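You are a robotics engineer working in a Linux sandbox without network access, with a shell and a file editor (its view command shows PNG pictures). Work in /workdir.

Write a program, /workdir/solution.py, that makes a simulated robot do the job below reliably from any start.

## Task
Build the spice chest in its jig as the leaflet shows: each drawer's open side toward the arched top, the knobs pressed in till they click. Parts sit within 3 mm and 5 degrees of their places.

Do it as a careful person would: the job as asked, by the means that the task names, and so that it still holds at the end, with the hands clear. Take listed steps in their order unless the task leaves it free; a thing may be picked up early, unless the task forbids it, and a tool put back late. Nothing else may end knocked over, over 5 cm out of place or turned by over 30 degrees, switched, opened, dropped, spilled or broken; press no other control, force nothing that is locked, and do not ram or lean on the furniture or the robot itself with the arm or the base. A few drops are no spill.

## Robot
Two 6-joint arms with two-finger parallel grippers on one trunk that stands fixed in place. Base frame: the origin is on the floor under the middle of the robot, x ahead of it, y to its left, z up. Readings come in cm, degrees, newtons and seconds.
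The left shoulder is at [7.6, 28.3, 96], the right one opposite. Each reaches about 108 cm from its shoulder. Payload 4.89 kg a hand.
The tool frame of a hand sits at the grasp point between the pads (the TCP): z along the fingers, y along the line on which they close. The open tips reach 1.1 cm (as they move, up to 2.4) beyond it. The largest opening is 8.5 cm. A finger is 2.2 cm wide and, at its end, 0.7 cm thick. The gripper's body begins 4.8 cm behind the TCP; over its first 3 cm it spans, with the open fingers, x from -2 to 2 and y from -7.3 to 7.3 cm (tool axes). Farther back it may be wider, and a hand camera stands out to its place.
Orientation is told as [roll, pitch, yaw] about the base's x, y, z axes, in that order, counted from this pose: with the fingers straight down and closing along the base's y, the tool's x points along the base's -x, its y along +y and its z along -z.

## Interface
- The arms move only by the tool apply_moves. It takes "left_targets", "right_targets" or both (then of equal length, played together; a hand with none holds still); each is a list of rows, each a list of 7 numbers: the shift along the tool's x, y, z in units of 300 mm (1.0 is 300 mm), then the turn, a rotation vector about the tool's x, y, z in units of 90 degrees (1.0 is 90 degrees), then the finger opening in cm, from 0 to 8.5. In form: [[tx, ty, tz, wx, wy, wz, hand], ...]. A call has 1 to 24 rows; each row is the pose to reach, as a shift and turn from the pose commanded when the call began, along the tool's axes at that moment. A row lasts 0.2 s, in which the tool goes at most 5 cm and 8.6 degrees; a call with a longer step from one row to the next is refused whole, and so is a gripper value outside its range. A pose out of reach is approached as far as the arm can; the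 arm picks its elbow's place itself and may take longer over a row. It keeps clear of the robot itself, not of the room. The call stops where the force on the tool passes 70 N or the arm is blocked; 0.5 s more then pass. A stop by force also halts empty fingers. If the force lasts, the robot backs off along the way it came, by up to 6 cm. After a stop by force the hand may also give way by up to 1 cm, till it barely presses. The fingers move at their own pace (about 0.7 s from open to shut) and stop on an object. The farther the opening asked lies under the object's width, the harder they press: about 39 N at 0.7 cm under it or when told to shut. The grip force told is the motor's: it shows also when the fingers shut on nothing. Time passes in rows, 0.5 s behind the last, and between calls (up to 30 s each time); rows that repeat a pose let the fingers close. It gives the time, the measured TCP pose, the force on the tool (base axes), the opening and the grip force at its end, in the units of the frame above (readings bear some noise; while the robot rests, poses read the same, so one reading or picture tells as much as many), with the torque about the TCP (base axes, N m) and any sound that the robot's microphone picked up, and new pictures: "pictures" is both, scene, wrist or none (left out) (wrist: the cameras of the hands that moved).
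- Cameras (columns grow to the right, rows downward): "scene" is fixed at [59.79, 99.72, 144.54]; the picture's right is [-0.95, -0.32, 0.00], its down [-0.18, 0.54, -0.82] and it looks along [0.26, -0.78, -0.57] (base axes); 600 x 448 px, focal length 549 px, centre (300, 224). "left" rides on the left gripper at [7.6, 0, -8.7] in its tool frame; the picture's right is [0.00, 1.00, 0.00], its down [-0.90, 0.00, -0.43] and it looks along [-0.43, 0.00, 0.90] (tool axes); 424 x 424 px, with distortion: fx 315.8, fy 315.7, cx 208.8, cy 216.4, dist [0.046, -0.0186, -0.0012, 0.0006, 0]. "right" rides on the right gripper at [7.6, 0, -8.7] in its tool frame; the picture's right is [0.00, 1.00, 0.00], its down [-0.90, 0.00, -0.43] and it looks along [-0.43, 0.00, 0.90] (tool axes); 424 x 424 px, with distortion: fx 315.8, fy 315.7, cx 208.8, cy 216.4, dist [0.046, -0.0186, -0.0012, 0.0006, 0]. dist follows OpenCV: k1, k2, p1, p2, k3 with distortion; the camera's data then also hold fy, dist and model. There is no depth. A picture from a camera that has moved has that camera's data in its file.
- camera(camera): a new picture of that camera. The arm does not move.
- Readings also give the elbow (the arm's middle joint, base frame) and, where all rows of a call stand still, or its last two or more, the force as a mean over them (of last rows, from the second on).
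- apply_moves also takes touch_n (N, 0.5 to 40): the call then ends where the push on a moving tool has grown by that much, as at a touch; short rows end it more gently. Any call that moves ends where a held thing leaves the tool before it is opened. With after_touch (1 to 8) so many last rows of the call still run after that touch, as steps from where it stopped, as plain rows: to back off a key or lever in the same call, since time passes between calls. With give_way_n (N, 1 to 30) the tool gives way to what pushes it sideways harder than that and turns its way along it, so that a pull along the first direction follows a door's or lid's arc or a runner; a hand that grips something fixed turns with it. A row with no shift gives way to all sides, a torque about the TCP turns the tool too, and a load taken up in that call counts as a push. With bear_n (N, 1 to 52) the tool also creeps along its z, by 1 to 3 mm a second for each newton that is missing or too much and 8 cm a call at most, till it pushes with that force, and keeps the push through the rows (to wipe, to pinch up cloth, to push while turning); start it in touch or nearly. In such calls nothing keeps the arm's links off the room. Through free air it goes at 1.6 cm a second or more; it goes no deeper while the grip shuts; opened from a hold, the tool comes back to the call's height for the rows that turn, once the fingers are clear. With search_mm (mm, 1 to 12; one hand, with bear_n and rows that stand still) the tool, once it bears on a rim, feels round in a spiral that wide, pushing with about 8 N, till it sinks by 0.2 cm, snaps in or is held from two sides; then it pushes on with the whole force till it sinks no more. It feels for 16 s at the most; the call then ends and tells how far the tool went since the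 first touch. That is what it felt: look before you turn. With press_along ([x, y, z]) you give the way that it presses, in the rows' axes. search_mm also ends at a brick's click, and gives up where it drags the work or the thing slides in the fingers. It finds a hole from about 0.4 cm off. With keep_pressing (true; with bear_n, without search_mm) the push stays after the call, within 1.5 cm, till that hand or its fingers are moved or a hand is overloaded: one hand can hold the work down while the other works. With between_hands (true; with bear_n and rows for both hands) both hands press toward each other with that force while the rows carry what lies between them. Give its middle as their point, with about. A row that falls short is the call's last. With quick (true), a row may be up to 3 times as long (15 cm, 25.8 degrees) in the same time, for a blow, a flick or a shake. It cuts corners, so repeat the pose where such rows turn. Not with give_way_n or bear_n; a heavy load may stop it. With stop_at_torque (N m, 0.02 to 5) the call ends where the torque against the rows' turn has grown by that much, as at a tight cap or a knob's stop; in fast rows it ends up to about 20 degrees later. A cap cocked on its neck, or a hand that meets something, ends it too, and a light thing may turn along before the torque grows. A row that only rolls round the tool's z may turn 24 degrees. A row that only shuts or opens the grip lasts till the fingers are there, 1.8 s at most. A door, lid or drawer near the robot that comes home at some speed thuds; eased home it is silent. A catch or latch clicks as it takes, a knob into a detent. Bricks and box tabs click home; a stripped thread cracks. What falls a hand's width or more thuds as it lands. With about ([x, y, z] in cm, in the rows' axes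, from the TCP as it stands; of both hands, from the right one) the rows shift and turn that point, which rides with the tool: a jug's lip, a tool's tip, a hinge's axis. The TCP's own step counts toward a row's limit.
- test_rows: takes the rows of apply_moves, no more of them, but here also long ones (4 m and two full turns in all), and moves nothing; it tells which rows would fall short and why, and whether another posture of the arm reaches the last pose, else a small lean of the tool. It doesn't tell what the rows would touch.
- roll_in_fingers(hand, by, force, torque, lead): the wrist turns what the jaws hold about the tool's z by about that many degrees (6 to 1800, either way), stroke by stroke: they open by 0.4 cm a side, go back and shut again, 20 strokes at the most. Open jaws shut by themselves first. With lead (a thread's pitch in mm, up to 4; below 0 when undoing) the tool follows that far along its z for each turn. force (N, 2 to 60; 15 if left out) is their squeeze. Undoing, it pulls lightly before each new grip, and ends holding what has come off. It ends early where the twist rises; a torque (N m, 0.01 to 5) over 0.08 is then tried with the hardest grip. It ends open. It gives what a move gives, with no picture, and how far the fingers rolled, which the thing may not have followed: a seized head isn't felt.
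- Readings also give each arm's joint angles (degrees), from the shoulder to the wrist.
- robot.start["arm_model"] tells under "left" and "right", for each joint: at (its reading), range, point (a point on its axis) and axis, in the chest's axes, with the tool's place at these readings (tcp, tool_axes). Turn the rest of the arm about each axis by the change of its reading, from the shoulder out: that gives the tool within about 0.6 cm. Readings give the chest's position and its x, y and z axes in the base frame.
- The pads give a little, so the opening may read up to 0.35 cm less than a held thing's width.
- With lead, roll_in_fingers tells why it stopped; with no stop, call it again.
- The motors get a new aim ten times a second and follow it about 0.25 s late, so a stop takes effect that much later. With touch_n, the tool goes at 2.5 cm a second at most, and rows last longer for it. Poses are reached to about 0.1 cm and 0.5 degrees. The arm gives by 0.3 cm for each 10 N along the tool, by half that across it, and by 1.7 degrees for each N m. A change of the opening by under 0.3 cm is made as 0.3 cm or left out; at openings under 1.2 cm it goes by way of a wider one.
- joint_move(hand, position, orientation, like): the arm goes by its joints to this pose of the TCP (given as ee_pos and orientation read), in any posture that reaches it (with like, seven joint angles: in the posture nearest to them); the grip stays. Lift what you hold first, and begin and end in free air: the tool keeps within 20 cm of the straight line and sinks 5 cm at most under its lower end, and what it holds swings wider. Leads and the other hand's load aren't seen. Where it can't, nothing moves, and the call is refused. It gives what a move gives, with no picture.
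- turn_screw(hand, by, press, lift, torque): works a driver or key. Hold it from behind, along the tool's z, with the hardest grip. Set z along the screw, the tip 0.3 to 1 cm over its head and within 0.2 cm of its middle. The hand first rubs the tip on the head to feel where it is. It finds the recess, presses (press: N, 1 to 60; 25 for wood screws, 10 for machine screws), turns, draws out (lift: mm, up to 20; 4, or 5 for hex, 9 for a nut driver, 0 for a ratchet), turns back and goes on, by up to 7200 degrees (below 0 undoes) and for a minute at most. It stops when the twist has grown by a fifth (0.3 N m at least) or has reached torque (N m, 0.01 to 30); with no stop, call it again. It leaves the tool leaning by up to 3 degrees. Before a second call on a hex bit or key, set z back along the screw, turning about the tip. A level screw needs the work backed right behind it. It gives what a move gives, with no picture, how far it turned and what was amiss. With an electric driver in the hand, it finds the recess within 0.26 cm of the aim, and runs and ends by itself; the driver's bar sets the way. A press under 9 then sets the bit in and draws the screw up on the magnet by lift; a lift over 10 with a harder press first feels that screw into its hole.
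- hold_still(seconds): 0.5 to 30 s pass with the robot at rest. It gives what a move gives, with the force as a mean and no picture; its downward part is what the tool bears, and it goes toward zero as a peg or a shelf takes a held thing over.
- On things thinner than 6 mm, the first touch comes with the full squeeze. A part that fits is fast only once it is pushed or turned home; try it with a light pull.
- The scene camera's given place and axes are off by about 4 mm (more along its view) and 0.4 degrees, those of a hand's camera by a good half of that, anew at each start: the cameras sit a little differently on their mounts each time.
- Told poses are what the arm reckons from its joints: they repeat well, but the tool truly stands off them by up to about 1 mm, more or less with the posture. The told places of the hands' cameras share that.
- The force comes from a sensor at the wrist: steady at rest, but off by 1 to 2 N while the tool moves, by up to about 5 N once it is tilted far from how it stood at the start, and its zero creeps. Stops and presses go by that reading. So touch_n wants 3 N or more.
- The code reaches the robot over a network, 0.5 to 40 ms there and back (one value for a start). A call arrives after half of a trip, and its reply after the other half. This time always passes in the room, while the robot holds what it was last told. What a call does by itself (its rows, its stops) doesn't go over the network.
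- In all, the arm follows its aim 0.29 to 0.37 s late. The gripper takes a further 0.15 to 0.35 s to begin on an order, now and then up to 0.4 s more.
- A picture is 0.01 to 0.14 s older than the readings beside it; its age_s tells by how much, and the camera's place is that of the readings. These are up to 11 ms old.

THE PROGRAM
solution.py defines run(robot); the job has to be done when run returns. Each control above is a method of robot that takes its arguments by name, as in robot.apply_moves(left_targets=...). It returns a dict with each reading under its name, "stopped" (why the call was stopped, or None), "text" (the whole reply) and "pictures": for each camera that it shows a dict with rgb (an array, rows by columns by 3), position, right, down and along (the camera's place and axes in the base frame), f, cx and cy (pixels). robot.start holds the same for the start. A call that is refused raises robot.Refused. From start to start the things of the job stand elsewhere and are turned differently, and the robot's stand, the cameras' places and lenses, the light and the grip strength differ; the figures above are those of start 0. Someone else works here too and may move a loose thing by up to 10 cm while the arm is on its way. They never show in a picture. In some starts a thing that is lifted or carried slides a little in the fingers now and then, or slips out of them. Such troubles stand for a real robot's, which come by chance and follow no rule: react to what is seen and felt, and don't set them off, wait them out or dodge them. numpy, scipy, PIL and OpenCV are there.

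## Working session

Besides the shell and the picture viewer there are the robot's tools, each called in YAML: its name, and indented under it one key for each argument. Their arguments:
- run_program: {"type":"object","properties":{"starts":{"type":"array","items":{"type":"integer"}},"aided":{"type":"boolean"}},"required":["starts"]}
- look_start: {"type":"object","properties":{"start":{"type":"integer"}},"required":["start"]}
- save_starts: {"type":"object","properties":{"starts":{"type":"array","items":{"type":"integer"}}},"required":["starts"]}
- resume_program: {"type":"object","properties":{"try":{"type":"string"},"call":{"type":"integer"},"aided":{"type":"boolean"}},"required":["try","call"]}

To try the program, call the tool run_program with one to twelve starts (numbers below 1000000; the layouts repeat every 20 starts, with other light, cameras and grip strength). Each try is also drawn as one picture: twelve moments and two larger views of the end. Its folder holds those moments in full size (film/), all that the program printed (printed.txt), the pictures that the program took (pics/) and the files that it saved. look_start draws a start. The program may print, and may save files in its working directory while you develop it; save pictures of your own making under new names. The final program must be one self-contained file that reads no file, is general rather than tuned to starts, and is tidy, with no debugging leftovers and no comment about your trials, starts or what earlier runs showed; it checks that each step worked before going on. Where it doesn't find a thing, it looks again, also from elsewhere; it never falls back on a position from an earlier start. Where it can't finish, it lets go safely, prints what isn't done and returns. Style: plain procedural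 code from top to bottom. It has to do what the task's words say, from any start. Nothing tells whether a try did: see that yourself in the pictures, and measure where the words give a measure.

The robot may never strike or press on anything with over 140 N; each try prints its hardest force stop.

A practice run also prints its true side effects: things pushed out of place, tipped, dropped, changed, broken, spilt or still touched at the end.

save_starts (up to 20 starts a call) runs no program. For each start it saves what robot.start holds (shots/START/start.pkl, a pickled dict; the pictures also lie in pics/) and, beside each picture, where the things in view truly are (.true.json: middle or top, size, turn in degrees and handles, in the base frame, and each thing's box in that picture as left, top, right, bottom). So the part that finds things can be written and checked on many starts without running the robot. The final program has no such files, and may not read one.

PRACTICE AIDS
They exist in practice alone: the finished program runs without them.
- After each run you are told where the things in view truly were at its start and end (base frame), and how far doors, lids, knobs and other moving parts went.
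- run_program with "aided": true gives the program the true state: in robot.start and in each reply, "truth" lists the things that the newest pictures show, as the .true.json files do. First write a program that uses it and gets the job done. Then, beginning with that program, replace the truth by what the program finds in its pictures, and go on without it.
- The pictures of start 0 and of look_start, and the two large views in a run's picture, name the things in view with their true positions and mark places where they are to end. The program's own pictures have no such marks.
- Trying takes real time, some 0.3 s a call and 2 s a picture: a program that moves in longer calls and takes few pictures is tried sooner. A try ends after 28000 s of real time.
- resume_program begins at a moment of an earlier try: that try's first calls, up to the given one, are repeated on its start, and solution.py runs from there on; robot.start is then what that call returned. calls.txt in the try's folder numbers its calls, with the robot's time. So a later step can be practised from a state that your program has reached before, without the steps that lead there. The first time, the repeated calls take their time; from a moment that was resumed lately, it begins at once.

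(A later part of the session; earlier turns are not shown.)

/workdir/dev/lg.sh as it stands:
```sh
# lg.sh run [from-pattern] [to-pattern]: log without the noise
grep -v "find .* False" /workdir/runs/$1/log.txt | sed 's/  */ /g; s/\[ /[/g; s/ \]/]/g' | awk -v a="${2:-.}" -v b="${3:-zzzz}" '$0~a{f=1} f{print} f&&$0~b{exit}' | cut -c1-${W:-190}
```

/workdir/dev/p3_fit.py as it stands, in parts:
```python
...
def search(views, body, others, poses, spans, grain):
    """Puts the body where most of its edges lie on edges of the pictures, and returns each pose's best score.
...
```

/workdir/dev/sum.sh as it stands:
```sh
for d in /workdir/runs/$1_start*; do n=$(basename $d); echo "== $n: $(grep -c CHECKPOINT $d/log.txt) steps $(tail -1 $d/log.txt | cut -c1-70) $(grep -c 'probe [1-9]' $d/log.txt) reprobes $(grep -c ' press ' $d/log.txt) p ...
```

run_program:
  starts: [230,231,232,233,234,235,236,237,238,239,243,247]

```text
start 230: the program ran to its end; ended at 1299 s after 607 calls; force stops 0; side effects: none; picture: runs/039_start230/film.png
truly, at the start (base frame, cm): divider middle [76.1, 49.7, 78.4], turned -79.0 degrees; side board middle [79.9, 50.5, 78.7], turned -79.0 degrees; divider middle [83.7, 51.2, 78.4], turned 101.0 degrees; side board middle [87.6, 51.9, 78.7], turned 101.0 degrees; end board middle [91.4, 52.7, 78.4], turned -79.0 degrees; notched shelf board middle [95.2, 53.4, 78.4], turned -79.0 degrees; end board middle [99.1, 54.2, 78.4], turned 101.0 degrees; spice drawer middle [69.3, -1.1, 77.6], turned -20.0 degrees; spice drawer middle [74.3, -27.4, 77.6], turned -133.0 degrees; spice drawer middle [81.4, -38.3, 77.6], turned -126.0 degrees; spice drawer middle [89.8, -9.5, 77.6], turned 154.0 degrees; spice drawer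 middle [87.7, -19.8, 77.6], turned -38.0 degrees; spice drawer middle [103.0, -21.0, 77.6], turned -56.0 degrees; turned knob middle [82.3, -9.2, 75.0], turned -174.0 degrees; turned knob middle [62.2, 12.4, 75.0], turned -161.0 degrees; turned knob middle [99.1, -30.0, 75.0], turned 1.0 degrees
truly, at the end (base frame, cm): divider middle [85.0, 12.1, 79.9], turned 0.0 degrees; side board middle [85.0, 4.3, 79.5], turned 0.0 degrees; divider middle [85.1, 19.8, 79.9], turned -180.0 degrees; side board middle [85.1, 27.6, 79.5], turned 180.0 degrees; end board middle [79.2, 16.0, 79.9], turned -90.0 degrees; notched shelf board middle [85.1, 16.0, 79.9], turned -90.0 degrees; end board middle [90.8, 16.0, 79.9], turned 90.0 degrees; spice drawer middle [88.0, 23.6, 79.9], turned -90.0 degrees; spice drawer middle [87.9, 15.9, 79.9], turned -90.0 degrees; spice drawer middle [82.2, 8.3, 79.9], turned -90.0 degrees; spice drawer middle [82.3, 23.6, 79.9], turned -90.0 degrees; spice drawer middle [87.9, 8.3, 79.9], turned -90.0 degrees; spice drawer middle [82.2, 16.0, 79.9], turned -90.0 degrees; turned knob middle [87.9, 15.9, 84.2], turned -173.0 degrees; turned knob middle [82.2, 16.0, 84.2], turned 166.0 degrees; turned knob middle [82.2, 8.3, 84.2], turned -89.0 degrees
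The spice chest is built.

start 231: the program ran to its end; ended at 1341 s after 608 calls; force stops 0; side effects: none; picture: runs/039_start231/film.png
truly, at the start (base frame, cm): divider middle [66.7, 17.7, 78.4], turned -62.0 degrees; side board middle [70.1, 19.5, 78.7], turned -62.0 degrees; divider middle [73.6, 21.3, 78.4], turned 118.0 degrees; side board middle [77.0, 23.1, 78.7], turned 118.0 degrees; end board middle [80.5, 25.0, 78.4], turned -62.0 degrees; notched shelf board middle [83.9, 26.8, 78.4], turned -62.0 degrees; end board middle [87.4, 28.6, 78.4], turned 118.0 degrees; spice drawer middle [96.2, -56.4, 77.6], turned -64.0 degrees; spice drawer middle [99.4, -36.0, 77.6], turned -95.0 degrees; spice drawer middle [83.1, -48.4, 77.6], turned -166.0 degrees; spice drawer middle [67.5, -3.9, 77.6], turned 39.0 degrees; spice drawer middle [87.2, -37.8, 77.6], turned -174.0 degrees; spice drawer middle [97.2, -46.9, 77.6], turned 84.0 degrees; turned knob middle [66.3, -26.1, 75.0], turned 126.0 degrees; turned knob middle [69.9, -46.1, 75.0], turned 165.0 degrees; turned knob middle [71.5, -11.2, 75.0], turned 5.0 degrees
truly, at the end (base frame, cm): divider middle [85.0, -0.2, 79.9], turned 0.0 degrees; side board middle [85.1, -15.6, 79.5], turned 0.0 degrees; divider middle [85.0, -7.8, 79.9], turned -180.0 degrees; side board middle [85.1, 7.6, 79.5], turned 180.0 degrees; end board middle [79.2, -4.0, 79.9], turned -90.0 degrees; notched shelf board middle [85.1, -4.0, 79.9], turned -90.0 degrees; end board middle [90.9, -4.0, 79.9], turned 90.0 degrees; spice drawer middle [87.9, -4.0, 79.9], turned -90.0 degrees; spice drawer middle [88.0, 3.7, 79.9], turned -90.0 degrees; spice drawer middle [88.0, -11.7, 79.9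], turned -90.0 degrees; spice drawer middle [82.2, -4.0, 79.9], turned -90.0 degrees; spice drawer middle [82.2, 3.7, 79.9], turned -91.0 degrees; spice drawer middle [82.2, -11.7, 79.9], turned -90.0 degrees; turned knob middle [88.0, -11.7, 84.2], turned -163.0 degrees; turned knob middle [88.0, 3.7, 84.2], turned 70.0 degrees; turned knob middle [82.2, 3.7, 84.2], turned -148.0 degrees
The spice chest is built.

start 232: the program ran to its end; ended at 1394 s after 616 calls; force stops 0; side effects: none; picture: runs/039_start232/film.png
truly, at the start (base frame, cm): divider middle [75.8, 39.9, 78.4], turned -78.0 degrees; side board middle [79.6, 40.7, 78.7], turned -78.0 degrees; divider middle [83.4, 41.6, 78.4], turned 102.0 degrees; side board middle [87.3, 42.4, 78.7], turned 102.0 degrees; end board middle [91.1, 43.2, 78.4], turned -78.0 degrees; notched shelf board middle [94.9, 44.1, 78.4], turned -78.0 degrees; end board middle [98.7, 44.9, 78.4], turned 102.0 degrees; spice drawer middle [89.8, -26.4, 77.6], turned -178.0 degrees; spice drawer middle [69.1, -3.0, 77.6], turned 85.0 degrees; spice drawer middle [110.4, -24.8, 77.6], turned -154.0 degrees; spice drawer middle [67.3, 13.0, 77.6], turned 60.0 degrees; spice drawer middle [94.3, -12.9, 77.6], turned -40.0 degrees; spice drawer middle [71.5, -37.5, 77.6], turned -10.0 degrees; turned knob middle [71.3, 4.7, 75.0], turned 162.0 degrees; turned knob middle [82.8, -23.0, 75.0], turned 138.0 degrees; turned knob middle [65.1, -22.9, 75.0], turned -10.0 degrees
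truly, at the end (base frame, cm): divider middle [85.0, 7.1, 79.9], turned 0.0 degrees; side board middle [85.0, -0.7, 79.5], turned 0.0 degrees; divider middle [85.0, 14.8, 79.9], turned -180.0 degrees; side board middle [85.0, 22.6, 79.5], turned 180.0 degrees; end board middle [79.2, 10.9, 79.9], turned -90.0 degrees; notched shelf board middle [85.0, 10.9, 79.9], turned -90.0 degrees; end board middle [90.8, 10.9, 79.9], turned 90.0 degrees; spice drawer middle [87.9, 3.3, 79.9], turned -90.0 degrees; spice drawer middle [87.9, 18.7, 79.9], turned -90.0 degrees; spice drawer middle [82.2, 18.6, 79.9], turned -90.0 degrees; spice drawer middle [87.9, 10.9, 79.9], turned -90.0 degrees; spice drawer middle [82.2, 10.9, 79.9], turned -90.0 degrees; spice drawer middle [82.2, 3.3, 79.9], turned -90.0 degrees; turned knob middle [87.9, 18.7, 84.2], turned -175.0 degrees; turned knob middle [87.9, 10.9, 84.2], turned 178.0 degrees; turned knob middle [82.2, 18.6, 84.2], turned 72.0 degrees
The spice chest is built.

start 233: the program ran to its end; ended at 1196 s after 557 calls; force stops 0; side effects: none; picture: runs/039_start233/film.png
truly, at the start (base frame, cm): divider middle [77.1, 41.4, 78.4], turned -99.0 degrees; side board middle [80.9, 40.8, 78.7], turned -99.0 degrees; divider middle [84.8, 40.2, 78.4], turned 81.0 degrees; side board middle [88.6, 39.6, 78.7], turned 81.0 degrees; end board middle [92.5, 39.0, 78.4], turned -99.0 degrees; notched shelf board middle [96.3, 38.4, 78.4], turned -99.0 degrees; end board middle [100.2, 37.8, 78.4], turned 81.0 degrees; spice drawer middle [91.8, -20.6, 77.6], turned 155.0 degrees; spice drawer middle [95.7, -28.9, 77.6], turned 179.0 degrees; spice drawer middle [87.4, -33.0, 77.6], turned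 91.0 degrees; spice drawer middle [104.9, -31.6, 77.6], turned -121.0 degrees; spice drawer middle [73.9, -42.7, 77.6], turned 64.0 degrees; spice drawer middle [88.0, -44.7, 77.6], turned -5.0 degrees; turned knob middle [68.0, 11.2, 75.0], turned -131.0 degrees; turned knob middle [62.7, -11.6, 75.6], turned -107.0 degrees; turned knob middle [99.2, -18.2, 75.0], turned 56.0 degrees
truly, at the end (base frame, cm): divider middle [85.0, 9.7, 79.9], turned 180.0 degrees; side board middle [85.1, 17.6, 79.5], turned 180.0 degrees; divider middle [85.1, 2.0, 79.9], turned 0.0 degrees; side board middle [85.1, -5.7, 79.5], turned 0.0 degrees; end board middle [79.2, 5.9, 79.9], turned -90.0 degrees; notched shelf board middle [85.1, 5.9, 79.9], turned -90.0 degrees; end board middle [90.9, 5.9, 79.9], turned 90.0 degrees; spice drawer middle [82.2, -1.8, 79.9], turned -90.0 degrees; spice drawer middle [82.2, 13.6, 79.9], turned -90.0 degrees; spice drawer middle [82.2, 5.9, 79.9], turned -90.0 degrees; spice drawer middle [88.0, 13.5, 79.9], turned -90.0 degrees; spice drawer middle [87.9, 5.9, 79.9], turned -91.0 degrees; spice drawer middle [88.0, -1.8, 79.9], turned -90.0 degrees; turned knob middle [88.0, 13.5, 84.2], turned 163.0 degrees; turned knob middle [82.2, 13.6, 84.2], turned -95.0 degrees; turned knob middle [88.0, -1.8, 84.2], turned -166.0 degrees
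The spice chest is built.

start 234: the program ran to its end; ended at 1343 s after 609 calls; force stops 0; side effects: none; picture: runs/039_start234/film.png
truly, at the start (base frame, cm): divider middle [66.3, 30.2, 78.4], turned -82.0 degrees; side board middle [70.2, 30.8, 78.7], turned -82.0 degrees; divider middle [74.0, 31.4, 78.4], turned 98.0 degrees; side board middle [77.9, 31.9, 78.7], turned 98.0 degrees; end board middle [81.7, 32.5, 78.4], turned -82.0 degrees; notched shelf board middle [85.6, 33.1, 78.4], turned -82.0 degrees; end board middle [89.5, 33.6, 78.4], turned 98.0 degrees; spice drawer middle [72.7, -54.0, 77.6], turned -73.0 degrees; spice drawer middle [104.5, -21.7, 77.6], turned 140.0 degrees; spice drawer middle [66.4, -43.1, 77.6], turned 95.0 degrees; spice drawer middle [96.6, -47.6, 77.6], turned -97.0 degrees; spice drawer middle [69.8, -17.5, 77.6], turned 67.0 degrees; spice drawer middle [107.0, -36.6, 77.6], turned -16.0 degrees; turned knob middle [63.1, -30.3, 75.6], turned -2.0 degrees; turned knob middle [76.3, -30.0, 75.0], turned 99.0 degrees; turned knob middle [98.7, -55.4, 75.0], turned -70.0 degrees
truly, at the end (base frame, cm): divider middle [85.0, -7.8, 79.9], turned 0.0 degrees; side board middle [85.0, -15.6, 79.5], turned 0.0 degrees; divider middle [85.0, -0.1, 79.9], turned 180.0 degrees; side board middle [85.0, 7.7, 79.5], turned -180.0 degrees; end board middle [79.2, -3.9, 79.9], turned -90.0 degrees; notched shelf board middle [85.0, -4.0, 79.9], turned -90.0 degrees; end board middle [90.8, -4.0, 79.9], turned 90.0 degrees; spice drawer middle [87.9, -11.7, 79.9], turned -90.0 degrees; spice drawer middle [87.9, 3.7, 79.9], turned -90.0 degrees; spice drawer middle [82.2, -3.9, 79.9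], turned -90.0 degrees; spice drawer middle [87.9, -4.0, 79.9], turned -90.0 degrees; spice drawer middle [82.2, 3.7, 79.9], turned -90.0 degrees; spice drawer middle [82.2, -11.6, 79.9], turned -90.0 degrees; turned knob middle [82.2, -11.6, 84.2], turned 29.0 degrees; turned knob middle [87.9, 3.7, 84.2], turned -118.0 degrees; turned knob middle [82.2, 3.7, 84.2], turned -152.0 degrees
The spice chest is built.

start 235: the program ran to its end; ended at 2889 s after 1069 calls; force stops 0; side effects: chest knob2 on the floor; picture: runs/039_start235/film.png
truly, at the start (base frame, cm): divider middle [73.8, 33.1, 78.4], turned -72.0 degrees; side board middle [77.5, 34.3, 78.7], turned -72.0 degrees; divider middle [81.2, 35.5, 78.4], turned 108.0 degrees; side board middle [85.0, 36.7, 78.7], turned 108.0 degrees; end board middle [88.7, 37.9, 78.4], turned -72.0 degrees; notched shelf board middle [92.4, 39.0, 78.4], turned -72.0 degrees; end board middle [96.1, 40.2, 78.4], turned 108.0 degrees; spice drawer middle [83.3, -46.3, 77.6], turned 157.0 degrees; spice drawer middle [92.0, -35.5, 77.6], turned 180.0 degrees; spice drawer middle [82.5, -16.9, 77.6], turned -123.0 degrees; spice drawer middle [69.2, -0.3, 77.6], turned -127.0 degrees; spice drawer middle [103.2, -22.7, 77.6], turned -53.0 degrees; spice drawer middle [67.2, -35.5, 77.6], turned 13.0 degrees; turned knob middle [67.4, 8.0, 75.0], turned 11.0 degrees; turned knob middle [64.6, -16.4, 75.6], turned -150.0 degrees; turned knob middle [93.9, -10.8, 74.8], turned -29.0 degrees
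truly, at the end (base frame, cm): side board middle [85.0, 17.6, 79.5], turned -180.0 degrees; end board middle [79.2, 5.9, 79.9], turned -90.0 degrees; notched shelf board middle [85.0, 5.9, 79.9], turned -90.0 degrees; end board middle [90.8, 6.0, 79.9], turned 90.0 degrees; spice drawer middle [82.2, 5.9, 79.9], turned -90.0 degrees; spice drawer middle [87.9, 13.7, 79.9], turned -90.0 degrees; spice drawer middle [82.2, 13.7, 79.9], turned -89.0 degrees; turned knob middle [51.4, 8.4, 0.8], turned -167.0 degrees; knob block middle [71.9, -23.6, 75.0], turned -92.0 degrees
The spice chest is not finished: no knob is to be seen.
Not in place: 1 of 6 (knob).

start 236: the program ran to its end; ended at 1413 s after 634 calls; force stops 0; side effects: none; picture: runs/039_start236/film.png
truly, at the start (base frame, cm): divider middle [71.0, 32.5, 78.4], turned -80.0 degrees; side board middle [74.9, 33.2, 78.7], turned -80.0 degrees; divider middle [78.7, 33.9, 78.4], turned 100.0 degrees; side board middle [82.5, 34.6, 78.7], turned 100.0 degrees; end board middle [86.4, 35.3, 78.4], turned -80.0 degrees; notched shelf board middle [90.2, 36.0, 78.4], turned -80.0 degrees; end board middle [94.1, 36.7, 78.4], turned 100.0 degrees; spice drawer middle [67.4, 9.9, 77.6], turned 164.0 degrees; spice drawer middle [68.2, -12.7, 77.6], turned 157.0 degrees; spice drawer middle [83.8, -38.3, 77.6], turned -105.0 degrees; spice drawer middle [86.3, -17.8, 77.6], turned 170.0 degrees; spice drawer middle [104.2, -30.2, 77.6], turned -2.0 degrees; spice drawer middle [95.6, -40.8, 77.6], turned 19.0 degrees; turned knob middle [65.3, -26.6, 75.6], turned -119.0 degrees; turned knob middle [102.8, -42.5, 75.0], turned -61.0 degrees; turned knob middle [63.2,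 -31.3, 75.0], turned -107.0 degrees
truly, at the end (base frame, cm): divider middle [85.0, 4.8, 79.9], turned 0.0 degrees; side board middle [85.0, -10.7, 79.5], turned 0.0 degrees; divider middle [85.0, -2.9, 79.9], turned -180.0 degrees; side board middle [85.0, 12.6, 79.5], turned -180.0 degrees; end board middle [79.2, 0.9, 79.9], turned -90.0 degrees; notched shelf board middle [85.0, 0.9, 79.9], turned -90.0 degrees; end board middle [90.8, 1.0, 79.9], turned 90.0 degrees; spice drawer middle [82.2, 8.6, 79.9], turned -90.0 degrees; spice drawer middle [87.8, 8.7, 79.9], turned -90.0 degrees; spice drawer middle [87.9, 0.9, 79.9], turned -90.0 degrees; spice drawer middle [87.9, -6.8, 79.9], turned -90.0 degrees; spice drawer middle [82.2, -6.7, 79.9], turned -90.0 degrees; spice drawer middle [82.2, 1.0, 79.9], turned -90.0 degrees; turned knob middle [87.8, 8.7, 84.2], turned -99.0 degrees; turned knob middle [82.2, -6.7, 84.2], turned -168.0 degrees; turned knob middle [87.9, 0.9, 84.2], turned -152.0 degrees
The spice chest is built.

start 237: the program ran to its end; ended at 1279 s after 599 calls; force stops 0; side effects: none; picture: runs/039_start237/film.png
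truly, at the start (base frame, cm): divider middle [69.9, 33.3, 78.4], turned -98.0 degrees; side board middle [73.8, 32.7, 78.7], turned -98.0 degrees; divider middle [77.6, 32.1, 78.4], turned 82.0 degrees; side board middle [81.5, 31.6, 78.7], turned 82.0 degrees; end board middle [85.4, 31.0, 78.4], turned -98.0 degrees; notched shelf board middle [89.2, 30.4, 78.4], turned -98.0 degrees; end board middle [93.1, 29.9, 78.4], turned 82.0 degrees; spice drawer middle [83.5, -23.8, 77.6], turned -145.0 degrees; spice drawer middle [64.5, -37.5, 77.6], turned 84.0 degrees; spice drawer middle [89.3, -35.4, 77.6], turned 13.0 degrees; spice drawer middle [93.3, -25.4, 77.6], turned -90.0 degrees; spice drawer middle [74.9, -48.3, 77.6], turned 148.0 degrees; spice drawer middle [109.4, -46.5, 77.6], turned -143.0 degrees; turned knob middle [91.1, -49.6, 75.0], turned -162.0 degrees; turned knob middle [74.2, -17.0, 75.9], turned 163.0 degrees; turned knob middle [87.0, -42.4, 75.0], turned 12.0 degrees
truly, at the end (base frame, cm): divider middle [85.1, -0.2, 79.9], turned 180.0 degrees; side board middle [85.1, 7.6, 79.5], turned 180.0 degrees; divider middle [85.1, -7.9, 79.9], turned 0.0 degrees; side board middle [85.0, -15.7, 79.5], turned 0.0 degrees; end board middle [79.2, -4.0, 79.9], turned -90.0 degrees; notched shelf board middle [85.1, -4.1, 79.9], turned -90.0 degrees; end board middle [90.9, -4.1, 79.9], turned 90.0 degrees; spice drawer middle [82.3, 3.7, 79.9], turned -90.0 degrees; spice drawer middle [82.2, -4.0, 79.9], turned -90.0 degrees; spice drawer middle [82.2, -11.8, 79.9], turned -90.0 degrees; spice drawer middle [88.0, -4.0, 79.9], turned -90.0 degrees; spice drawer middle [87.9, -11.8, 79.9], turned -90.0 degrees; spice drawer middle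 [88.0, 3.6, 79.9], turned -90.0 degrees; turned knob middle [88.0, 3.6, 84.2], turned -160.0 degrees; turned knob middle [82.3, 3.7, 84.2], turned -163.0 degrees; turned knob middle [88.0, -4.0, 84.2], turned 48.0 degrees
The spice chest is built.

start 238: the program ran to its end; ended at 1350 s after 607 calls; force stops 0; side effects: none; picture: runs/039_start238/film.png
truly, at the start (base frame, cm): divider middle [75.6, 44.1, 78.4], turned -93.0 degrees; side board middle [79.5, 43.8, 78.7], turned -93.0 degrees; divider middle [83.4, 43.6, 78.4], turned 87.0 degrees; side board middle [87.3, 43.4, 78.7], turned 87.0 degrees; end board middle [91.1, 43.2, 78.4], turned -93.0 degrees; notched shelf board middle [95.0, 42.9, 78.4], turned -93.0 degrees; end board middle [98.9, 42.7, 78.4], turned 87.0 degrees; spice drawer middle [83.4, -36.7, 77.6], turned -172.0 degrees; spice drawer middle [107.9, -27.8, 77.6], turned 134.0 degrees; spice drawer middle [97.2, -36.2, 77.6], turned -107.0 degrees; spice drawer middle [103.4, -5.5, 77.6], turned 86.0 degrees; spice drawer middle [97.2, -19.1, 77.6], turned 139.0 degrees; spice drawer middle [82.9, -13.8, 77.6], turned 79.0 degrees; turned knob middle [71.5, 16.5, 75.0], turned -78.0 degrees; turned knob middle [65.7, -8.7, 74.8], turned 78.0 degrees; turned knob middle [82.0, -26.4, 75.0], turned -149.0 degrees
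truly, at the end (base frame, cm): divider middle [85.1, 7.1, 79.9], turned 180.0 degrees; side board middle [85.0, 22.6, 79.5], turned -180.0 degrees; divider middle [85.0, 14.8, 79.9], turned 0.0 degrees; side board middle [85.1, -0.7, 79.5], turned 0.0 degrees; end board middle [79.2, 10.9, 79.9], turned -90.0 degrees; notched shelf board middle [85.1, 10.9, 79.9], turned -90.0 degrees; end board middle [90.9, 10.9, 79.9], turned 90.0 degrees; spice drawer middle [82.2, 3.2, 79.9], turned -90.0 degrees; spice drawer middle [87.9, 11.0, 79.9], turned -90.0 degrees; spice drawer middle [88.0, 3.2, 79.9], turned -90.0 degrees; spice drawer middle [87.9, 18.6, 79.9], turned -90.0 degrees; spice drawer middle [82.2, 11.0, 79.9], turned -90.0 degrees; spice drawer middle [82.2, 18.6, 79.9], turned -90.0 degrees; turned knob middle [87.9, 18.6, 84.2], turned 163.0 degrees; turned knob middle [87.9, 11.0, 84.2], turned 146.0 degrees; turned knob middle [82.2, 3.2, 84.2], turned -152.0 degrees
The spice chest is built.

start 239: the program ran to its end; ended at 1274 s after 578 calls; force stops 0; side effects: none; picture: runs/039_start239/film.png
truly, at the start (base frame, cm): divider middle [75.6, 40.6, 78.4], turned -93.0 degrees; side board middle [79.5, 40.4, 78.7], turned -93.0 degrees; divider middle [83.4, 40.2, 78.4], turned 87.0 degrees; side board middle [87.3, 40.0, 78.7], turned 87.0 degrees; end board middle [91.2, 39.8, 78.4], turned -93.0 degrees; notched shelf board middle [95.1, 39.6, 78.4], turned -93.0 degrees; end board middle [99.0, 39.4, 78.4], turned 87.0 degrees; spice drawer middle [70.8, 12.9, 77.6], turned 71.0 degrees; spice drawer middle [90.2, -29.9, 77.6], turned -40.0 degrees; spice drawer middle [67.9, -39.7, 77.6], turned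 102.0 degrees; spice drawer middle [94.8, -14.7, 77.6], turned -61.0 degrees; spice drawer middle [81.7, -22.3, 77.6], turned 89.0 degrees; spice drawer middle [101.1, -25.2, 77.6], turned 33.0 degrees; turned knob middle [64.8, -9.0, 75.0], turned 57.0 degrees; turned knob middle [69.2, 1.8, 74.8], turned -16.0 degrees; turned knob middle [63.0, -3.2, 75.0], turned -7.0 degrees
truly, at the end (base frame, cm): divider middle [85.0, 2.0, 79.9], turned -180.0 degrees; side board middle [85.0, 17.6, 79.5], turned -180.0 degrees; divider middle [85.0, 9.7, 79.9], turned 0.0 degrees; side board middle [85.1, -5.8, 79.5], turned 0.0 degrees; end board middle [79.2, 5.9, 79.9], turned -90.0 degrees; notched shelf board middle [85.1, 5.9, 79.9], turned -90.0 degrees; end board middle [90.8, 5.9, 79.9], turned 90.0 degrees; spice drawer middle [87.9, 13.6, 79.9], turned -90.0 degrees; spice drawer middle [87.9, -1.8, 79.9], turned -90.0 degrees; spice drawer middle [82.3, 5.8, 79.9], turned -90.0 degrees; spice drawer middle [87.9, 5.9, 79.9], turned -90.0 degrees; spice drawer middle [82.2, 13.6, 79.9], turned -90.0 degrees; spice drawer middle [82.3, -1.9, 79.9], turned -90.0 degrees; turned knob middle [87.9, 13.6, 84.2], turned 165.0 degrees; turned knob middle [82.3, 5.8, 84.2], turned 62.0 degrees; turned knob middle [82.2, 13.6, 84.2], turned 75.0 degrees
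The spice chest is built.

start 243: the program ran to its end; ended at 1439 s after 653 calls; force stops 0; side effects: none; picture: runs/039_start243/film.png
truly, at the start (base frame, cm): divider middle [71.1, 26.8, 78.4], turned -74.0 degrees; side board middle [74.8, 27.8, 78.7], turned -74.0 degrees; divider middle [78.6, 28.9, 78.4], turned 106.0 degrees; side board middle [82.3, 30.0, 78.7], turned 106.0 degrees; end board middle [86.1, 31.1, 78.4], turned -74.0 degrees; notched shelf board middle [89.8, 32.2, 78.4], turned -74.0 degrees; end board middle [93.6, 33.3, 78.4], turned 106.0 degrees; spice drawer middle [68.0, -42.8, 77.6], turned 46.0 degrees; spice drawer middle [89.4, -20.0, 77.6], turned 82.0 degrees; spice drawer middle [69.6, -8.8, 77.6], turned 19.0 degrees; spice drawer middle [89.7, -48.3, 77.6], turned 86.0 degrees; spice drawer middle [108.7, -25.9, 77.6], turned -122.0 degrees; spice drawer middle [81.9, -47.3, 77.6], turned 85.0 degrees; turned knob middle [92.8, -37.9, 75.0], turned 140.0 degrees; turned knob middle [62.3, -23.7, 75.6], turned 35.0 degrees; turned knob middle [89.5, -32.5, 75.0], turned 149.0 degrees
truly, at the end (base frame, cm): divider middle [85.1, -2.9, 79.9], turned 0.0 degrees; side board middle [85.1, -10.7, 79.5], turned 0.0 degrees; divider middle [85.0, 4.8, 79.9], turned -180.0 degrees; side board middle [85.0, 12.6, 79.5], turned -180.0 degrees; end board middle [79.2, 0.9, 79.9], turned -90.0 degrees; notched shelf board middle [85.1, 1.0, 79.9], turned -90.0 degrees; end board middle [90.9, 1.0, 79.9], turned 90.0 degrees; spice drawer middle [82.2, 8.6, 79.9], turned -90.0 degrees; spice drawer middle [82.3, 1.0, 79.9], turned -90.0 degrees; spice drawer middle [88.0, 0.9, 79.9], turned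 -90.0 degrees; spice drawer middle [82.2, -6.7, 79.9], turned -90.0 degrees; spice drawer middle [87.9, 8.6, 79.9], turned -90.0 degrees; spice drawer middle [88.0, -6.7, 79.9], turned -90.0 degrees; turned knob middle [82.2, 8.6, 84.2], turned -171.0 degrees; turned knob middle [82.2, -6.7, 84.2], turned 52.0 degrees; turned knob middle [88.0, 0.9, 84.2], turned -154.0 degrees
The spice chest is built.

start 247: the program ran to its end; ended at 1330 s after 602 calls; force stops 0; side effects: none; picture: runs/039_start247/film.png
truly, at the start (base frame, cm): divider middle [75.9, 37.5, 78.4], turned -95.0 degrees; side board middle [79.8, 37.2, 78.7], turned -95.0 degrees; divider middle [83.7, 36.9, 78.4], turned 85.0 degrees; side board middle [87.6, 36.6, 78.7], turned 85.0 degrees; end board middle [91.5, 36.3, 78.4], turned -95.0 degrees; notched shelf board middle [95.4, 35.9, 78.4], turned -95.0 degrees; end board middle [99.2, 35.6, 78.4], turned 85.0 degrees; spice drawer middle [79.4, -12.8, 77.6], turned 178.0 degrees; spice drawer middle [78.1, -44.9, 77.6], turned 31.0 degrees; spice drawer middle [88.4, -25.3, 77.6], turned 52.0 degrees; spice drawer middle [96.8, -14.0, 77.6], turned -59.0 degrees; spice drawer middle [88.1, -34.8, 77.6], turned 154.0 degrees; spice drawer middle [106.8, -32.2, 77.6], turned -19.0 degrees; turned knob middle [66.3, -36.8, 75.0], turned 58.0 degrees; turned knob middle [68.3, -28.5, 75.0], turned 72.0 degrees; turned knob middle [62.4, -30.7, 75.0], turned 61.0 degrees
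truly, at the end (base frame, cm): divider middle [85.1, 2.1, 79.9], turned -180.0 degrees; side board middle [85.0, 17.6, 79.5], turned -180.0 degrees; divider middle [85.0, 9.8, 79.9], turned 0.0 degrees; side board middle [85.1, -5.7, 79.5], turned 0.0 degrees; end board middle [79.2, 5.9, 79.9], turned -90.0 degrees; notched shelf board middle [85.1, 5.9, 79.9], turned -90.0 degrees; end board middle [90.9, 6.0, 79.9], turned 90.0 degrees; spice drawer middle [87.9, 13.6, 79.9], turned -90.0 degrees; spice drawer middle [87.9, -1.7, 79.9], turned -90.0 degrees; spice drawer middle [82.2, -1.7, 79.9], turned -90.0 degrees; spice drawer middle [88.0, 5.9, 79.9], turned -90.0 degrees; spice drawer middle [82.3, 5.9, 79.9], turned -90.0 degrees; spice drawer middle [82.2, 13.6, 79.9], turned -90.0 degrees; turned knob middle [88.0, 5.9, 84.2], turned -149.0 degrees; turned knob middle [87.9, 13.6, 84.2], turned -140.0 degrees; turned knob middle [82.2, 13.6, 84.2], turned -148.0 degrees
The spice chest is built.
```

```bash
cd /workdir/dev; sh sum.sh 039 4; W=150 sh lg.sh 039_start235 "." | grep -B6 -A4 "LOST" | head -40
```

```text
== 039_start230: 20 steps 1299s p201 DONE 0 reprobes 6 presses 0 rough 3 via
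== 039_start231: 20 steps 1341s p208 DONE 2 reprobes 6 presses 2 rough 0 via
1130s p182 seek knob True 3
1244s p197 seek knob True 3
== 039_start232: 20 steps 1394s p207 DONE 0 reprobes 6 presses 0 rough 1 via
965s p157 TROUBLE the knob is not where it was
986s p160 seek knob True 3
1013s p163 TROUBLE the knob is not where it was
1034s p166 seek knob True 3
== 039_start233: 20 steps 1196s p196 DONE 0 reprobes 6 presses 0 rough 0 via
== 039_start234: 20 steps 1343s p202 DONE 0 reprobes 6 presses 2 rough 1 via
1134s p176 seek knob True 3
1246s p191 seek knob True 3
== 039_start235: 19 steps 2889s p425 GAVE UP no knob is to be seen 0 reprobes 5 presses 2 rough 0 via
811s p139 EVENT None 
811s p139 TROUBLE a part slipped out of the fingers 
813s p139 EVENT thud, thud None [74.3 -3.59 90.49] 0.00
850s p143 seek knob True 4
== 039_start236: 20 steps 1413s p217 DONE 0 reprobes 6 presses 2 rough 1 via
664s p118 EVENT None 
664s p118 TROUBLE a part slipped out of the fingers 
684s p121 seek drawer True 3
814s p143 TROUBLE the knob was not made out where it lay
== 039_start237: 20 steps 1279s p206 DONE 1 reprobes 6 presses 0 rough 2 via
964s p168 TROUBLE the knob is not where it was
980s p171 seek knob True 3
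== 039_start238: 20 steps 1350s p203 DONE 1 reprobes 6 presses 1 rough 1 via
1251s p192 seek knob True 3
== 039_start239: 20 steps 1274s p197 DONE 1 reprobes 6 presses 0 rough 1 via
== 039_start243: 20 steps 1439s p219 DONE 5 reprobes 6 presses 1 rough 2 via
198s p35 probe 3 None [0.02 -0.32 9.11] 0.15 [0.08 0.03 0.52] [-0.23 -0.25 -0.12]
205s p37 probe 4 None [-0.25 0.21 8.9] 0.14 [-0.07 0.01 0.48] [-0.15 0.01 0.11]
212s p39 probe 5 None [-0.19 -0.56 -0.26] -0.02 [0. 0.01 -0.02] [0.28 0.11 -0.03]
564s p98 EVENT None 
== 039_start247: 20 steps 1330s p202 DONE 1 reprobes 6 presses 1 rough 1 via
1233s p191 seek knob True 3
805s p139 gripped 1.90 [-0.59 -0.29 0.35] [0.05 -0.06 0.04] [-0.06 0.04 -0.04]
808s p139 lifted None 1.90 [-0.27 0.41 -0.22]
808s p139 carry knob True 2 [64.34 -16.28 82.53] [73.56 -4.58 82.53] 65.13 90.53 16
811s p139 EVENT None stopped in row 12 (left hand): the held thing left the tool; the commanded pose is now the measured one [74.29 -3.59 90.49] 0.00
811s p139 TROUBLE a part slipped out of the fingers stopped in row 12 (left hand): the held thing left the tool; the commanded pose is now the measure
813s p139 EVENT thud, thud None [74.3 -3.59 90.49] 0.00
813s p139 LOST knob 0.00 [74.3 -3.59 90.49] [74.47 -3.73 88.95]
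837s p142 PLACED knob [2.85 7.7] 0.17 63.00 [-0.05 0.02 -0.22] [0.02 0.01 0.01]
837s p142 PLACED knob [2.85 0.] 0.10 147.00 [-0.05 0.01 -0.26] [0.03 0.01 0.01]
837s p142 PLACED knob [2.85 -7.7] 0.15 114.00 [-0.05 0.03 -0.26] [0.04 0.01 0.01]
837s p142 PLACED knob [-2.85 7.7] 0.17 6.00 [-0.03 -0.02 -0.09] [0.01 -0. 0.]
--
1232s p193 before pick knob right 0.90 99.00 [-0.01 -0.02 -0.03] [-0.61 -0.43 0.12]
1236s p193 gripped 2.55 [-1.56 0. 0.28] [-0.07 -0.17 -0.13] [0.01 -0.03 0.02]
1239s p193 lifted None 2.55 [-1.04 0.12 -1.88]
1239s p193 carry knob True 0 [93.57 -11.62 81.29] [81.63 -15.27 81.7] 81.63 81.70 6
1242s p193 EVENT None stopped in row 8 (right hand): the held thing left the tool; the commanded pose is now the measured one [81.67 -15.32 81.74] 0.0
1242s p193 TROUBLE a part slipped out of the fingers stopped in row 8 (right hand): the held thing left the tool; the commanded pose is now the measur
1244s p193 LOST knob 0.00 [81.67 -15.32 81.74] [81.05 -14.84 79.9]
1262s p196 PLACED knob [2.85 7.7] 0.22 41.00 [0.03 0.01 0.12] [0.02 -0. -0.]
1262s p196 PLACED knob [2.85 -7.7] 0.10 185.00 [-0.08 -0. -0.14] [0.03 0.02 -0.]
1262s p196 PLACED knob [-2.85 0.] 0.09 137.00 [-0.04 0. 0.01] [0.03 0.01 -0.]
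1262s p196 find knob True 0.95 267.00 3 [82.88 -18.12 75.13] -91.65 0.30
```

```bash
cd /workdir/runs; cat > /tmp/t34.py <<'E'
import glob,re,numpy as np
rows=[]
for f in sorted(glob.glob('/workdir/runs/0[23]*_start*/log.txt')):
    L=open(f).read().split('\n')
    for i,l in enumerate(L):
        m=re.search(r'LOST knob \S+ \[(.*?)\] \[(.*?)\]',l)
        if m:
            p=np.array(m.group(2).split(),float); forced='DROPPED' in ' '.join(L[max(0,i-4):i]); q=None
            for k in L[i+1:]:
                mm=re.search(r'find knob True .*?\[(.*?)\]',k)
                if mm: q=np.array(mm.group(1).split(),float); break
                if 'seek knob' in k: break
            rows.append((p[2],f.split('/')[-2],forced,p,q))
for z,n,fo,p,q in sorted(rows,key=lambda r:r[0]): print(n,'F' if fo else 'N',p.round(0),None if q is None else (q.round(0),round(float(np.linalg.norm((q-p)[:2])))))
E
python3 /tmp/t34.py | sed 's/array//; s/  */ /g'; grep -h "carry knob" 039_start*/log.txt | sed 's/  */ /g' | cut -d' ' -f5- | head -40
```

```text
030_start83 F [69. -9. 79.] (([70., -1., 75.]), 8)
039_start235 N [ 81. -15. 80.] (([ 83., -18., 75.]), 4)
032_start206 N [ 73. -16. 81.] (([ 88., -14., 75.]), 15)
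032_start207 N [ 70. -15. 82.] (([ 78., -14., 75.]), 8)
030_start94 F [ 91. -21. 82.] (([ 77., -31., 75.]), 17)
030_start92 F [72. 4. 82.] (([71., 5., 75.]), 2)
030_start91 F [ 88. -22. 82.] (([93., 7., 77.]), 30)
031_start82 F [101. -46. 82.] (([100., -44., 75.]), 2)
024_start44 N [ 90. -24. 82.] (([ 69., -13., 76.]), 24)
031_start85 F [ 86. -17. 87.] (([103., -22., 75.]), 18)
030_start92 N [87. -9. 89.] (([ 88., -18., 75.]), 9)
036_start215 N [68. 7. 89.] (([82., 14., 86.]), 16)
039_start235 N [74. -4. 89.] (([ 81., -28., 75.]), 25)
031_start84 F [82. -9. 89.] (([ 77., -12., 75.]), 6)
022_start44 N [ 81. -10. 89.] (([ 82., -44., 75.]), 34)
032_start204 N [ 78. -21. 91.] (([ 91., -28., 75.]), 15)
030_start95 F [72. 7. 92.] (([ 73., -15., 75.]), 23)
030_start99 F [63. -3. 92.] (([64., -3., 75.]), 1)
031_start81 F [ 88. -36. 94.] (([ 88., -37., 75.]), 0)
032_start203 N [71. -0. 95.] (([70., -1., 75.]), 1)
030_start98 F [73. -6. 95.] (([74., -6., 75.]), 1)
True 2 [65.25 -9.55 82.57] [73.76 7.17 82.57] 65.84 90.60 18
True 1 [63.84 13.03 81.18] [63.84 13.03 89.96] 63.84 89.96 20
True 2 [ 97.02 -30.02 80.99] [86.21 -3.41 80.99] 82.07 90.16 36
True 1 [ 91.65 -34.45 81.28] [66.12 -1.52 84.28] 66.12 84.28 17
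True 2 [67.34 -2.42 81.35] [67.34 -2.42 93.18] 67.34 93.18 25
False 2 [101.83 -9.12 81.27] [101.83 -9.12 93.27] 66.84 93.27 26
True 2 [66.95 25.21 81.29] [66.95 25.21 93.16] 66.95 93.16 25
True 1 [83.08 -9.04 81.06] [83.08 -9.04 88.06] 66.96 88.06 17
True 2 [66.84 14.87 81.05] [66.84 14.87 92.95] 66.84 92.95 27
True 2 [ 76.49 -50.13 81.28] [ 77.03 -45.32 81.28] 76.58 90.14 26
True 1 [ 67.42 -27.42 81.05] [ 67.42 -27.42 92.94] 67.42 92.94 23
True 2 [ 71.67 -46.42 81.08] [ 71.67 -46.42 92.91] 71.67 92.91 25
True 1 [ 69.63 -11.31 80.84] [ 69.63 -11.31 90.13] 69.63 90.13 25
True 1 [ 70.02 -40.14 81.1 ] [ 70.02 -40.14 84.1 ] 70.02 84.10 11
True 2 [ 70.56 -21.4 81.21] [ 70.56 -21.4 93.31] 70.56 93.31 22
True 0 [ 88.27 -22.67 80.99] [ 69.9 -22.08 80.48] 69.90 80.96 7
True 2 [ 67.7 -20.94 80.9 ] [ 67.7 -20.94 93.1 ] 67.70 93.10 32
True 2 [ 83.56 -18.3 81.4 ] [ 84.27 -13.21 81.4 ] 83.68 89.95 31
True 1 [ 77.07 -30.73 81.33] [ 77.07 -30.73 90.15] 77.07 90.15 30
True 1 [ 63.21 -22.37 81.06] [ 63.21 -22.37 90.14] 63.21 90.14 26
True 1 [ 62.24 -27.73 80.86] [82.48 12.49 93.14] 62.58 93.14 27
True 2 [ 83.73 -23.7 81.33] [ 83.73 -23.7 92.48] 83.73 92.48 27
True 0 [71.92 4.65 81.31] [66.93 2.81 80.73] 66.93 81.29 12
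True 2 [66.28 1.35 81.27] [66.28 1.35 93.12] 66.28 93.12 27
True 2 [ 62.67 -11.62 82.6 ] [66.26 -6.94 82.6 ] 63.27 90.60 17
True 2 [ 64.43 -26.76 81.38] [ 66.27 -24.05 81.38] 64.73 90.16 23
True 1 [65.66 -4.56 81.32] [65.66 -4.56 93.15] 65.66 93.15 23
True 2 [68.94 12.53 81.26] [68.94 12.53 92.73] 68.94 92.73 27
True 2 [62.86 3.1 81.23] [62.86 3.1 92.74] 62.86 92.74 29
True 2 [ 98.31 -19.29 81.26] [ 94.03 -13.21 81.26] 86.26 89.74 33
True 2 [ 63.11 -30.14 82.57] [ 74.23 -19.25 82.57] 64.06 90.59 17
True 2 [ 63.11 -30.14 82.57] [ 74.23 -19.25 82.57] 64.06 90.59 17
True 1 [ 84.35 -23.95 81.41] [ 84.35 -23.95 92.75] 84.35 92.75 19
True 2 [ 65. -32.57 81.1 ] [ 65. -32.57 92.94] 65.00 92.94 26
True 2 [ 98.16 -53.84 81.25] [ 98.16 -53.84 92.71] 80.65 92.71 28
True 0 [ 90.43 -21.85 81.27] [ 72.98 -24.68 81.27] 72.98 81.27 7
True 2 [ 71.93 -20.3 81.39] [ 71.93 -20.3 92.94] 71.93 92.94 29
True 0 [ 75.12 -29.91 81.12] [ 71.77 -25.01 80.57] 71.77 81.03 4
True 2 [ 72.85 -26.56 81.13] [ 72.85 -26.56 92.93] 72.85 92.93 30
True 2 [ 64.34 -16.28 82.53] [73.56 -4.58 82.53] 65.13 90.53 16
```

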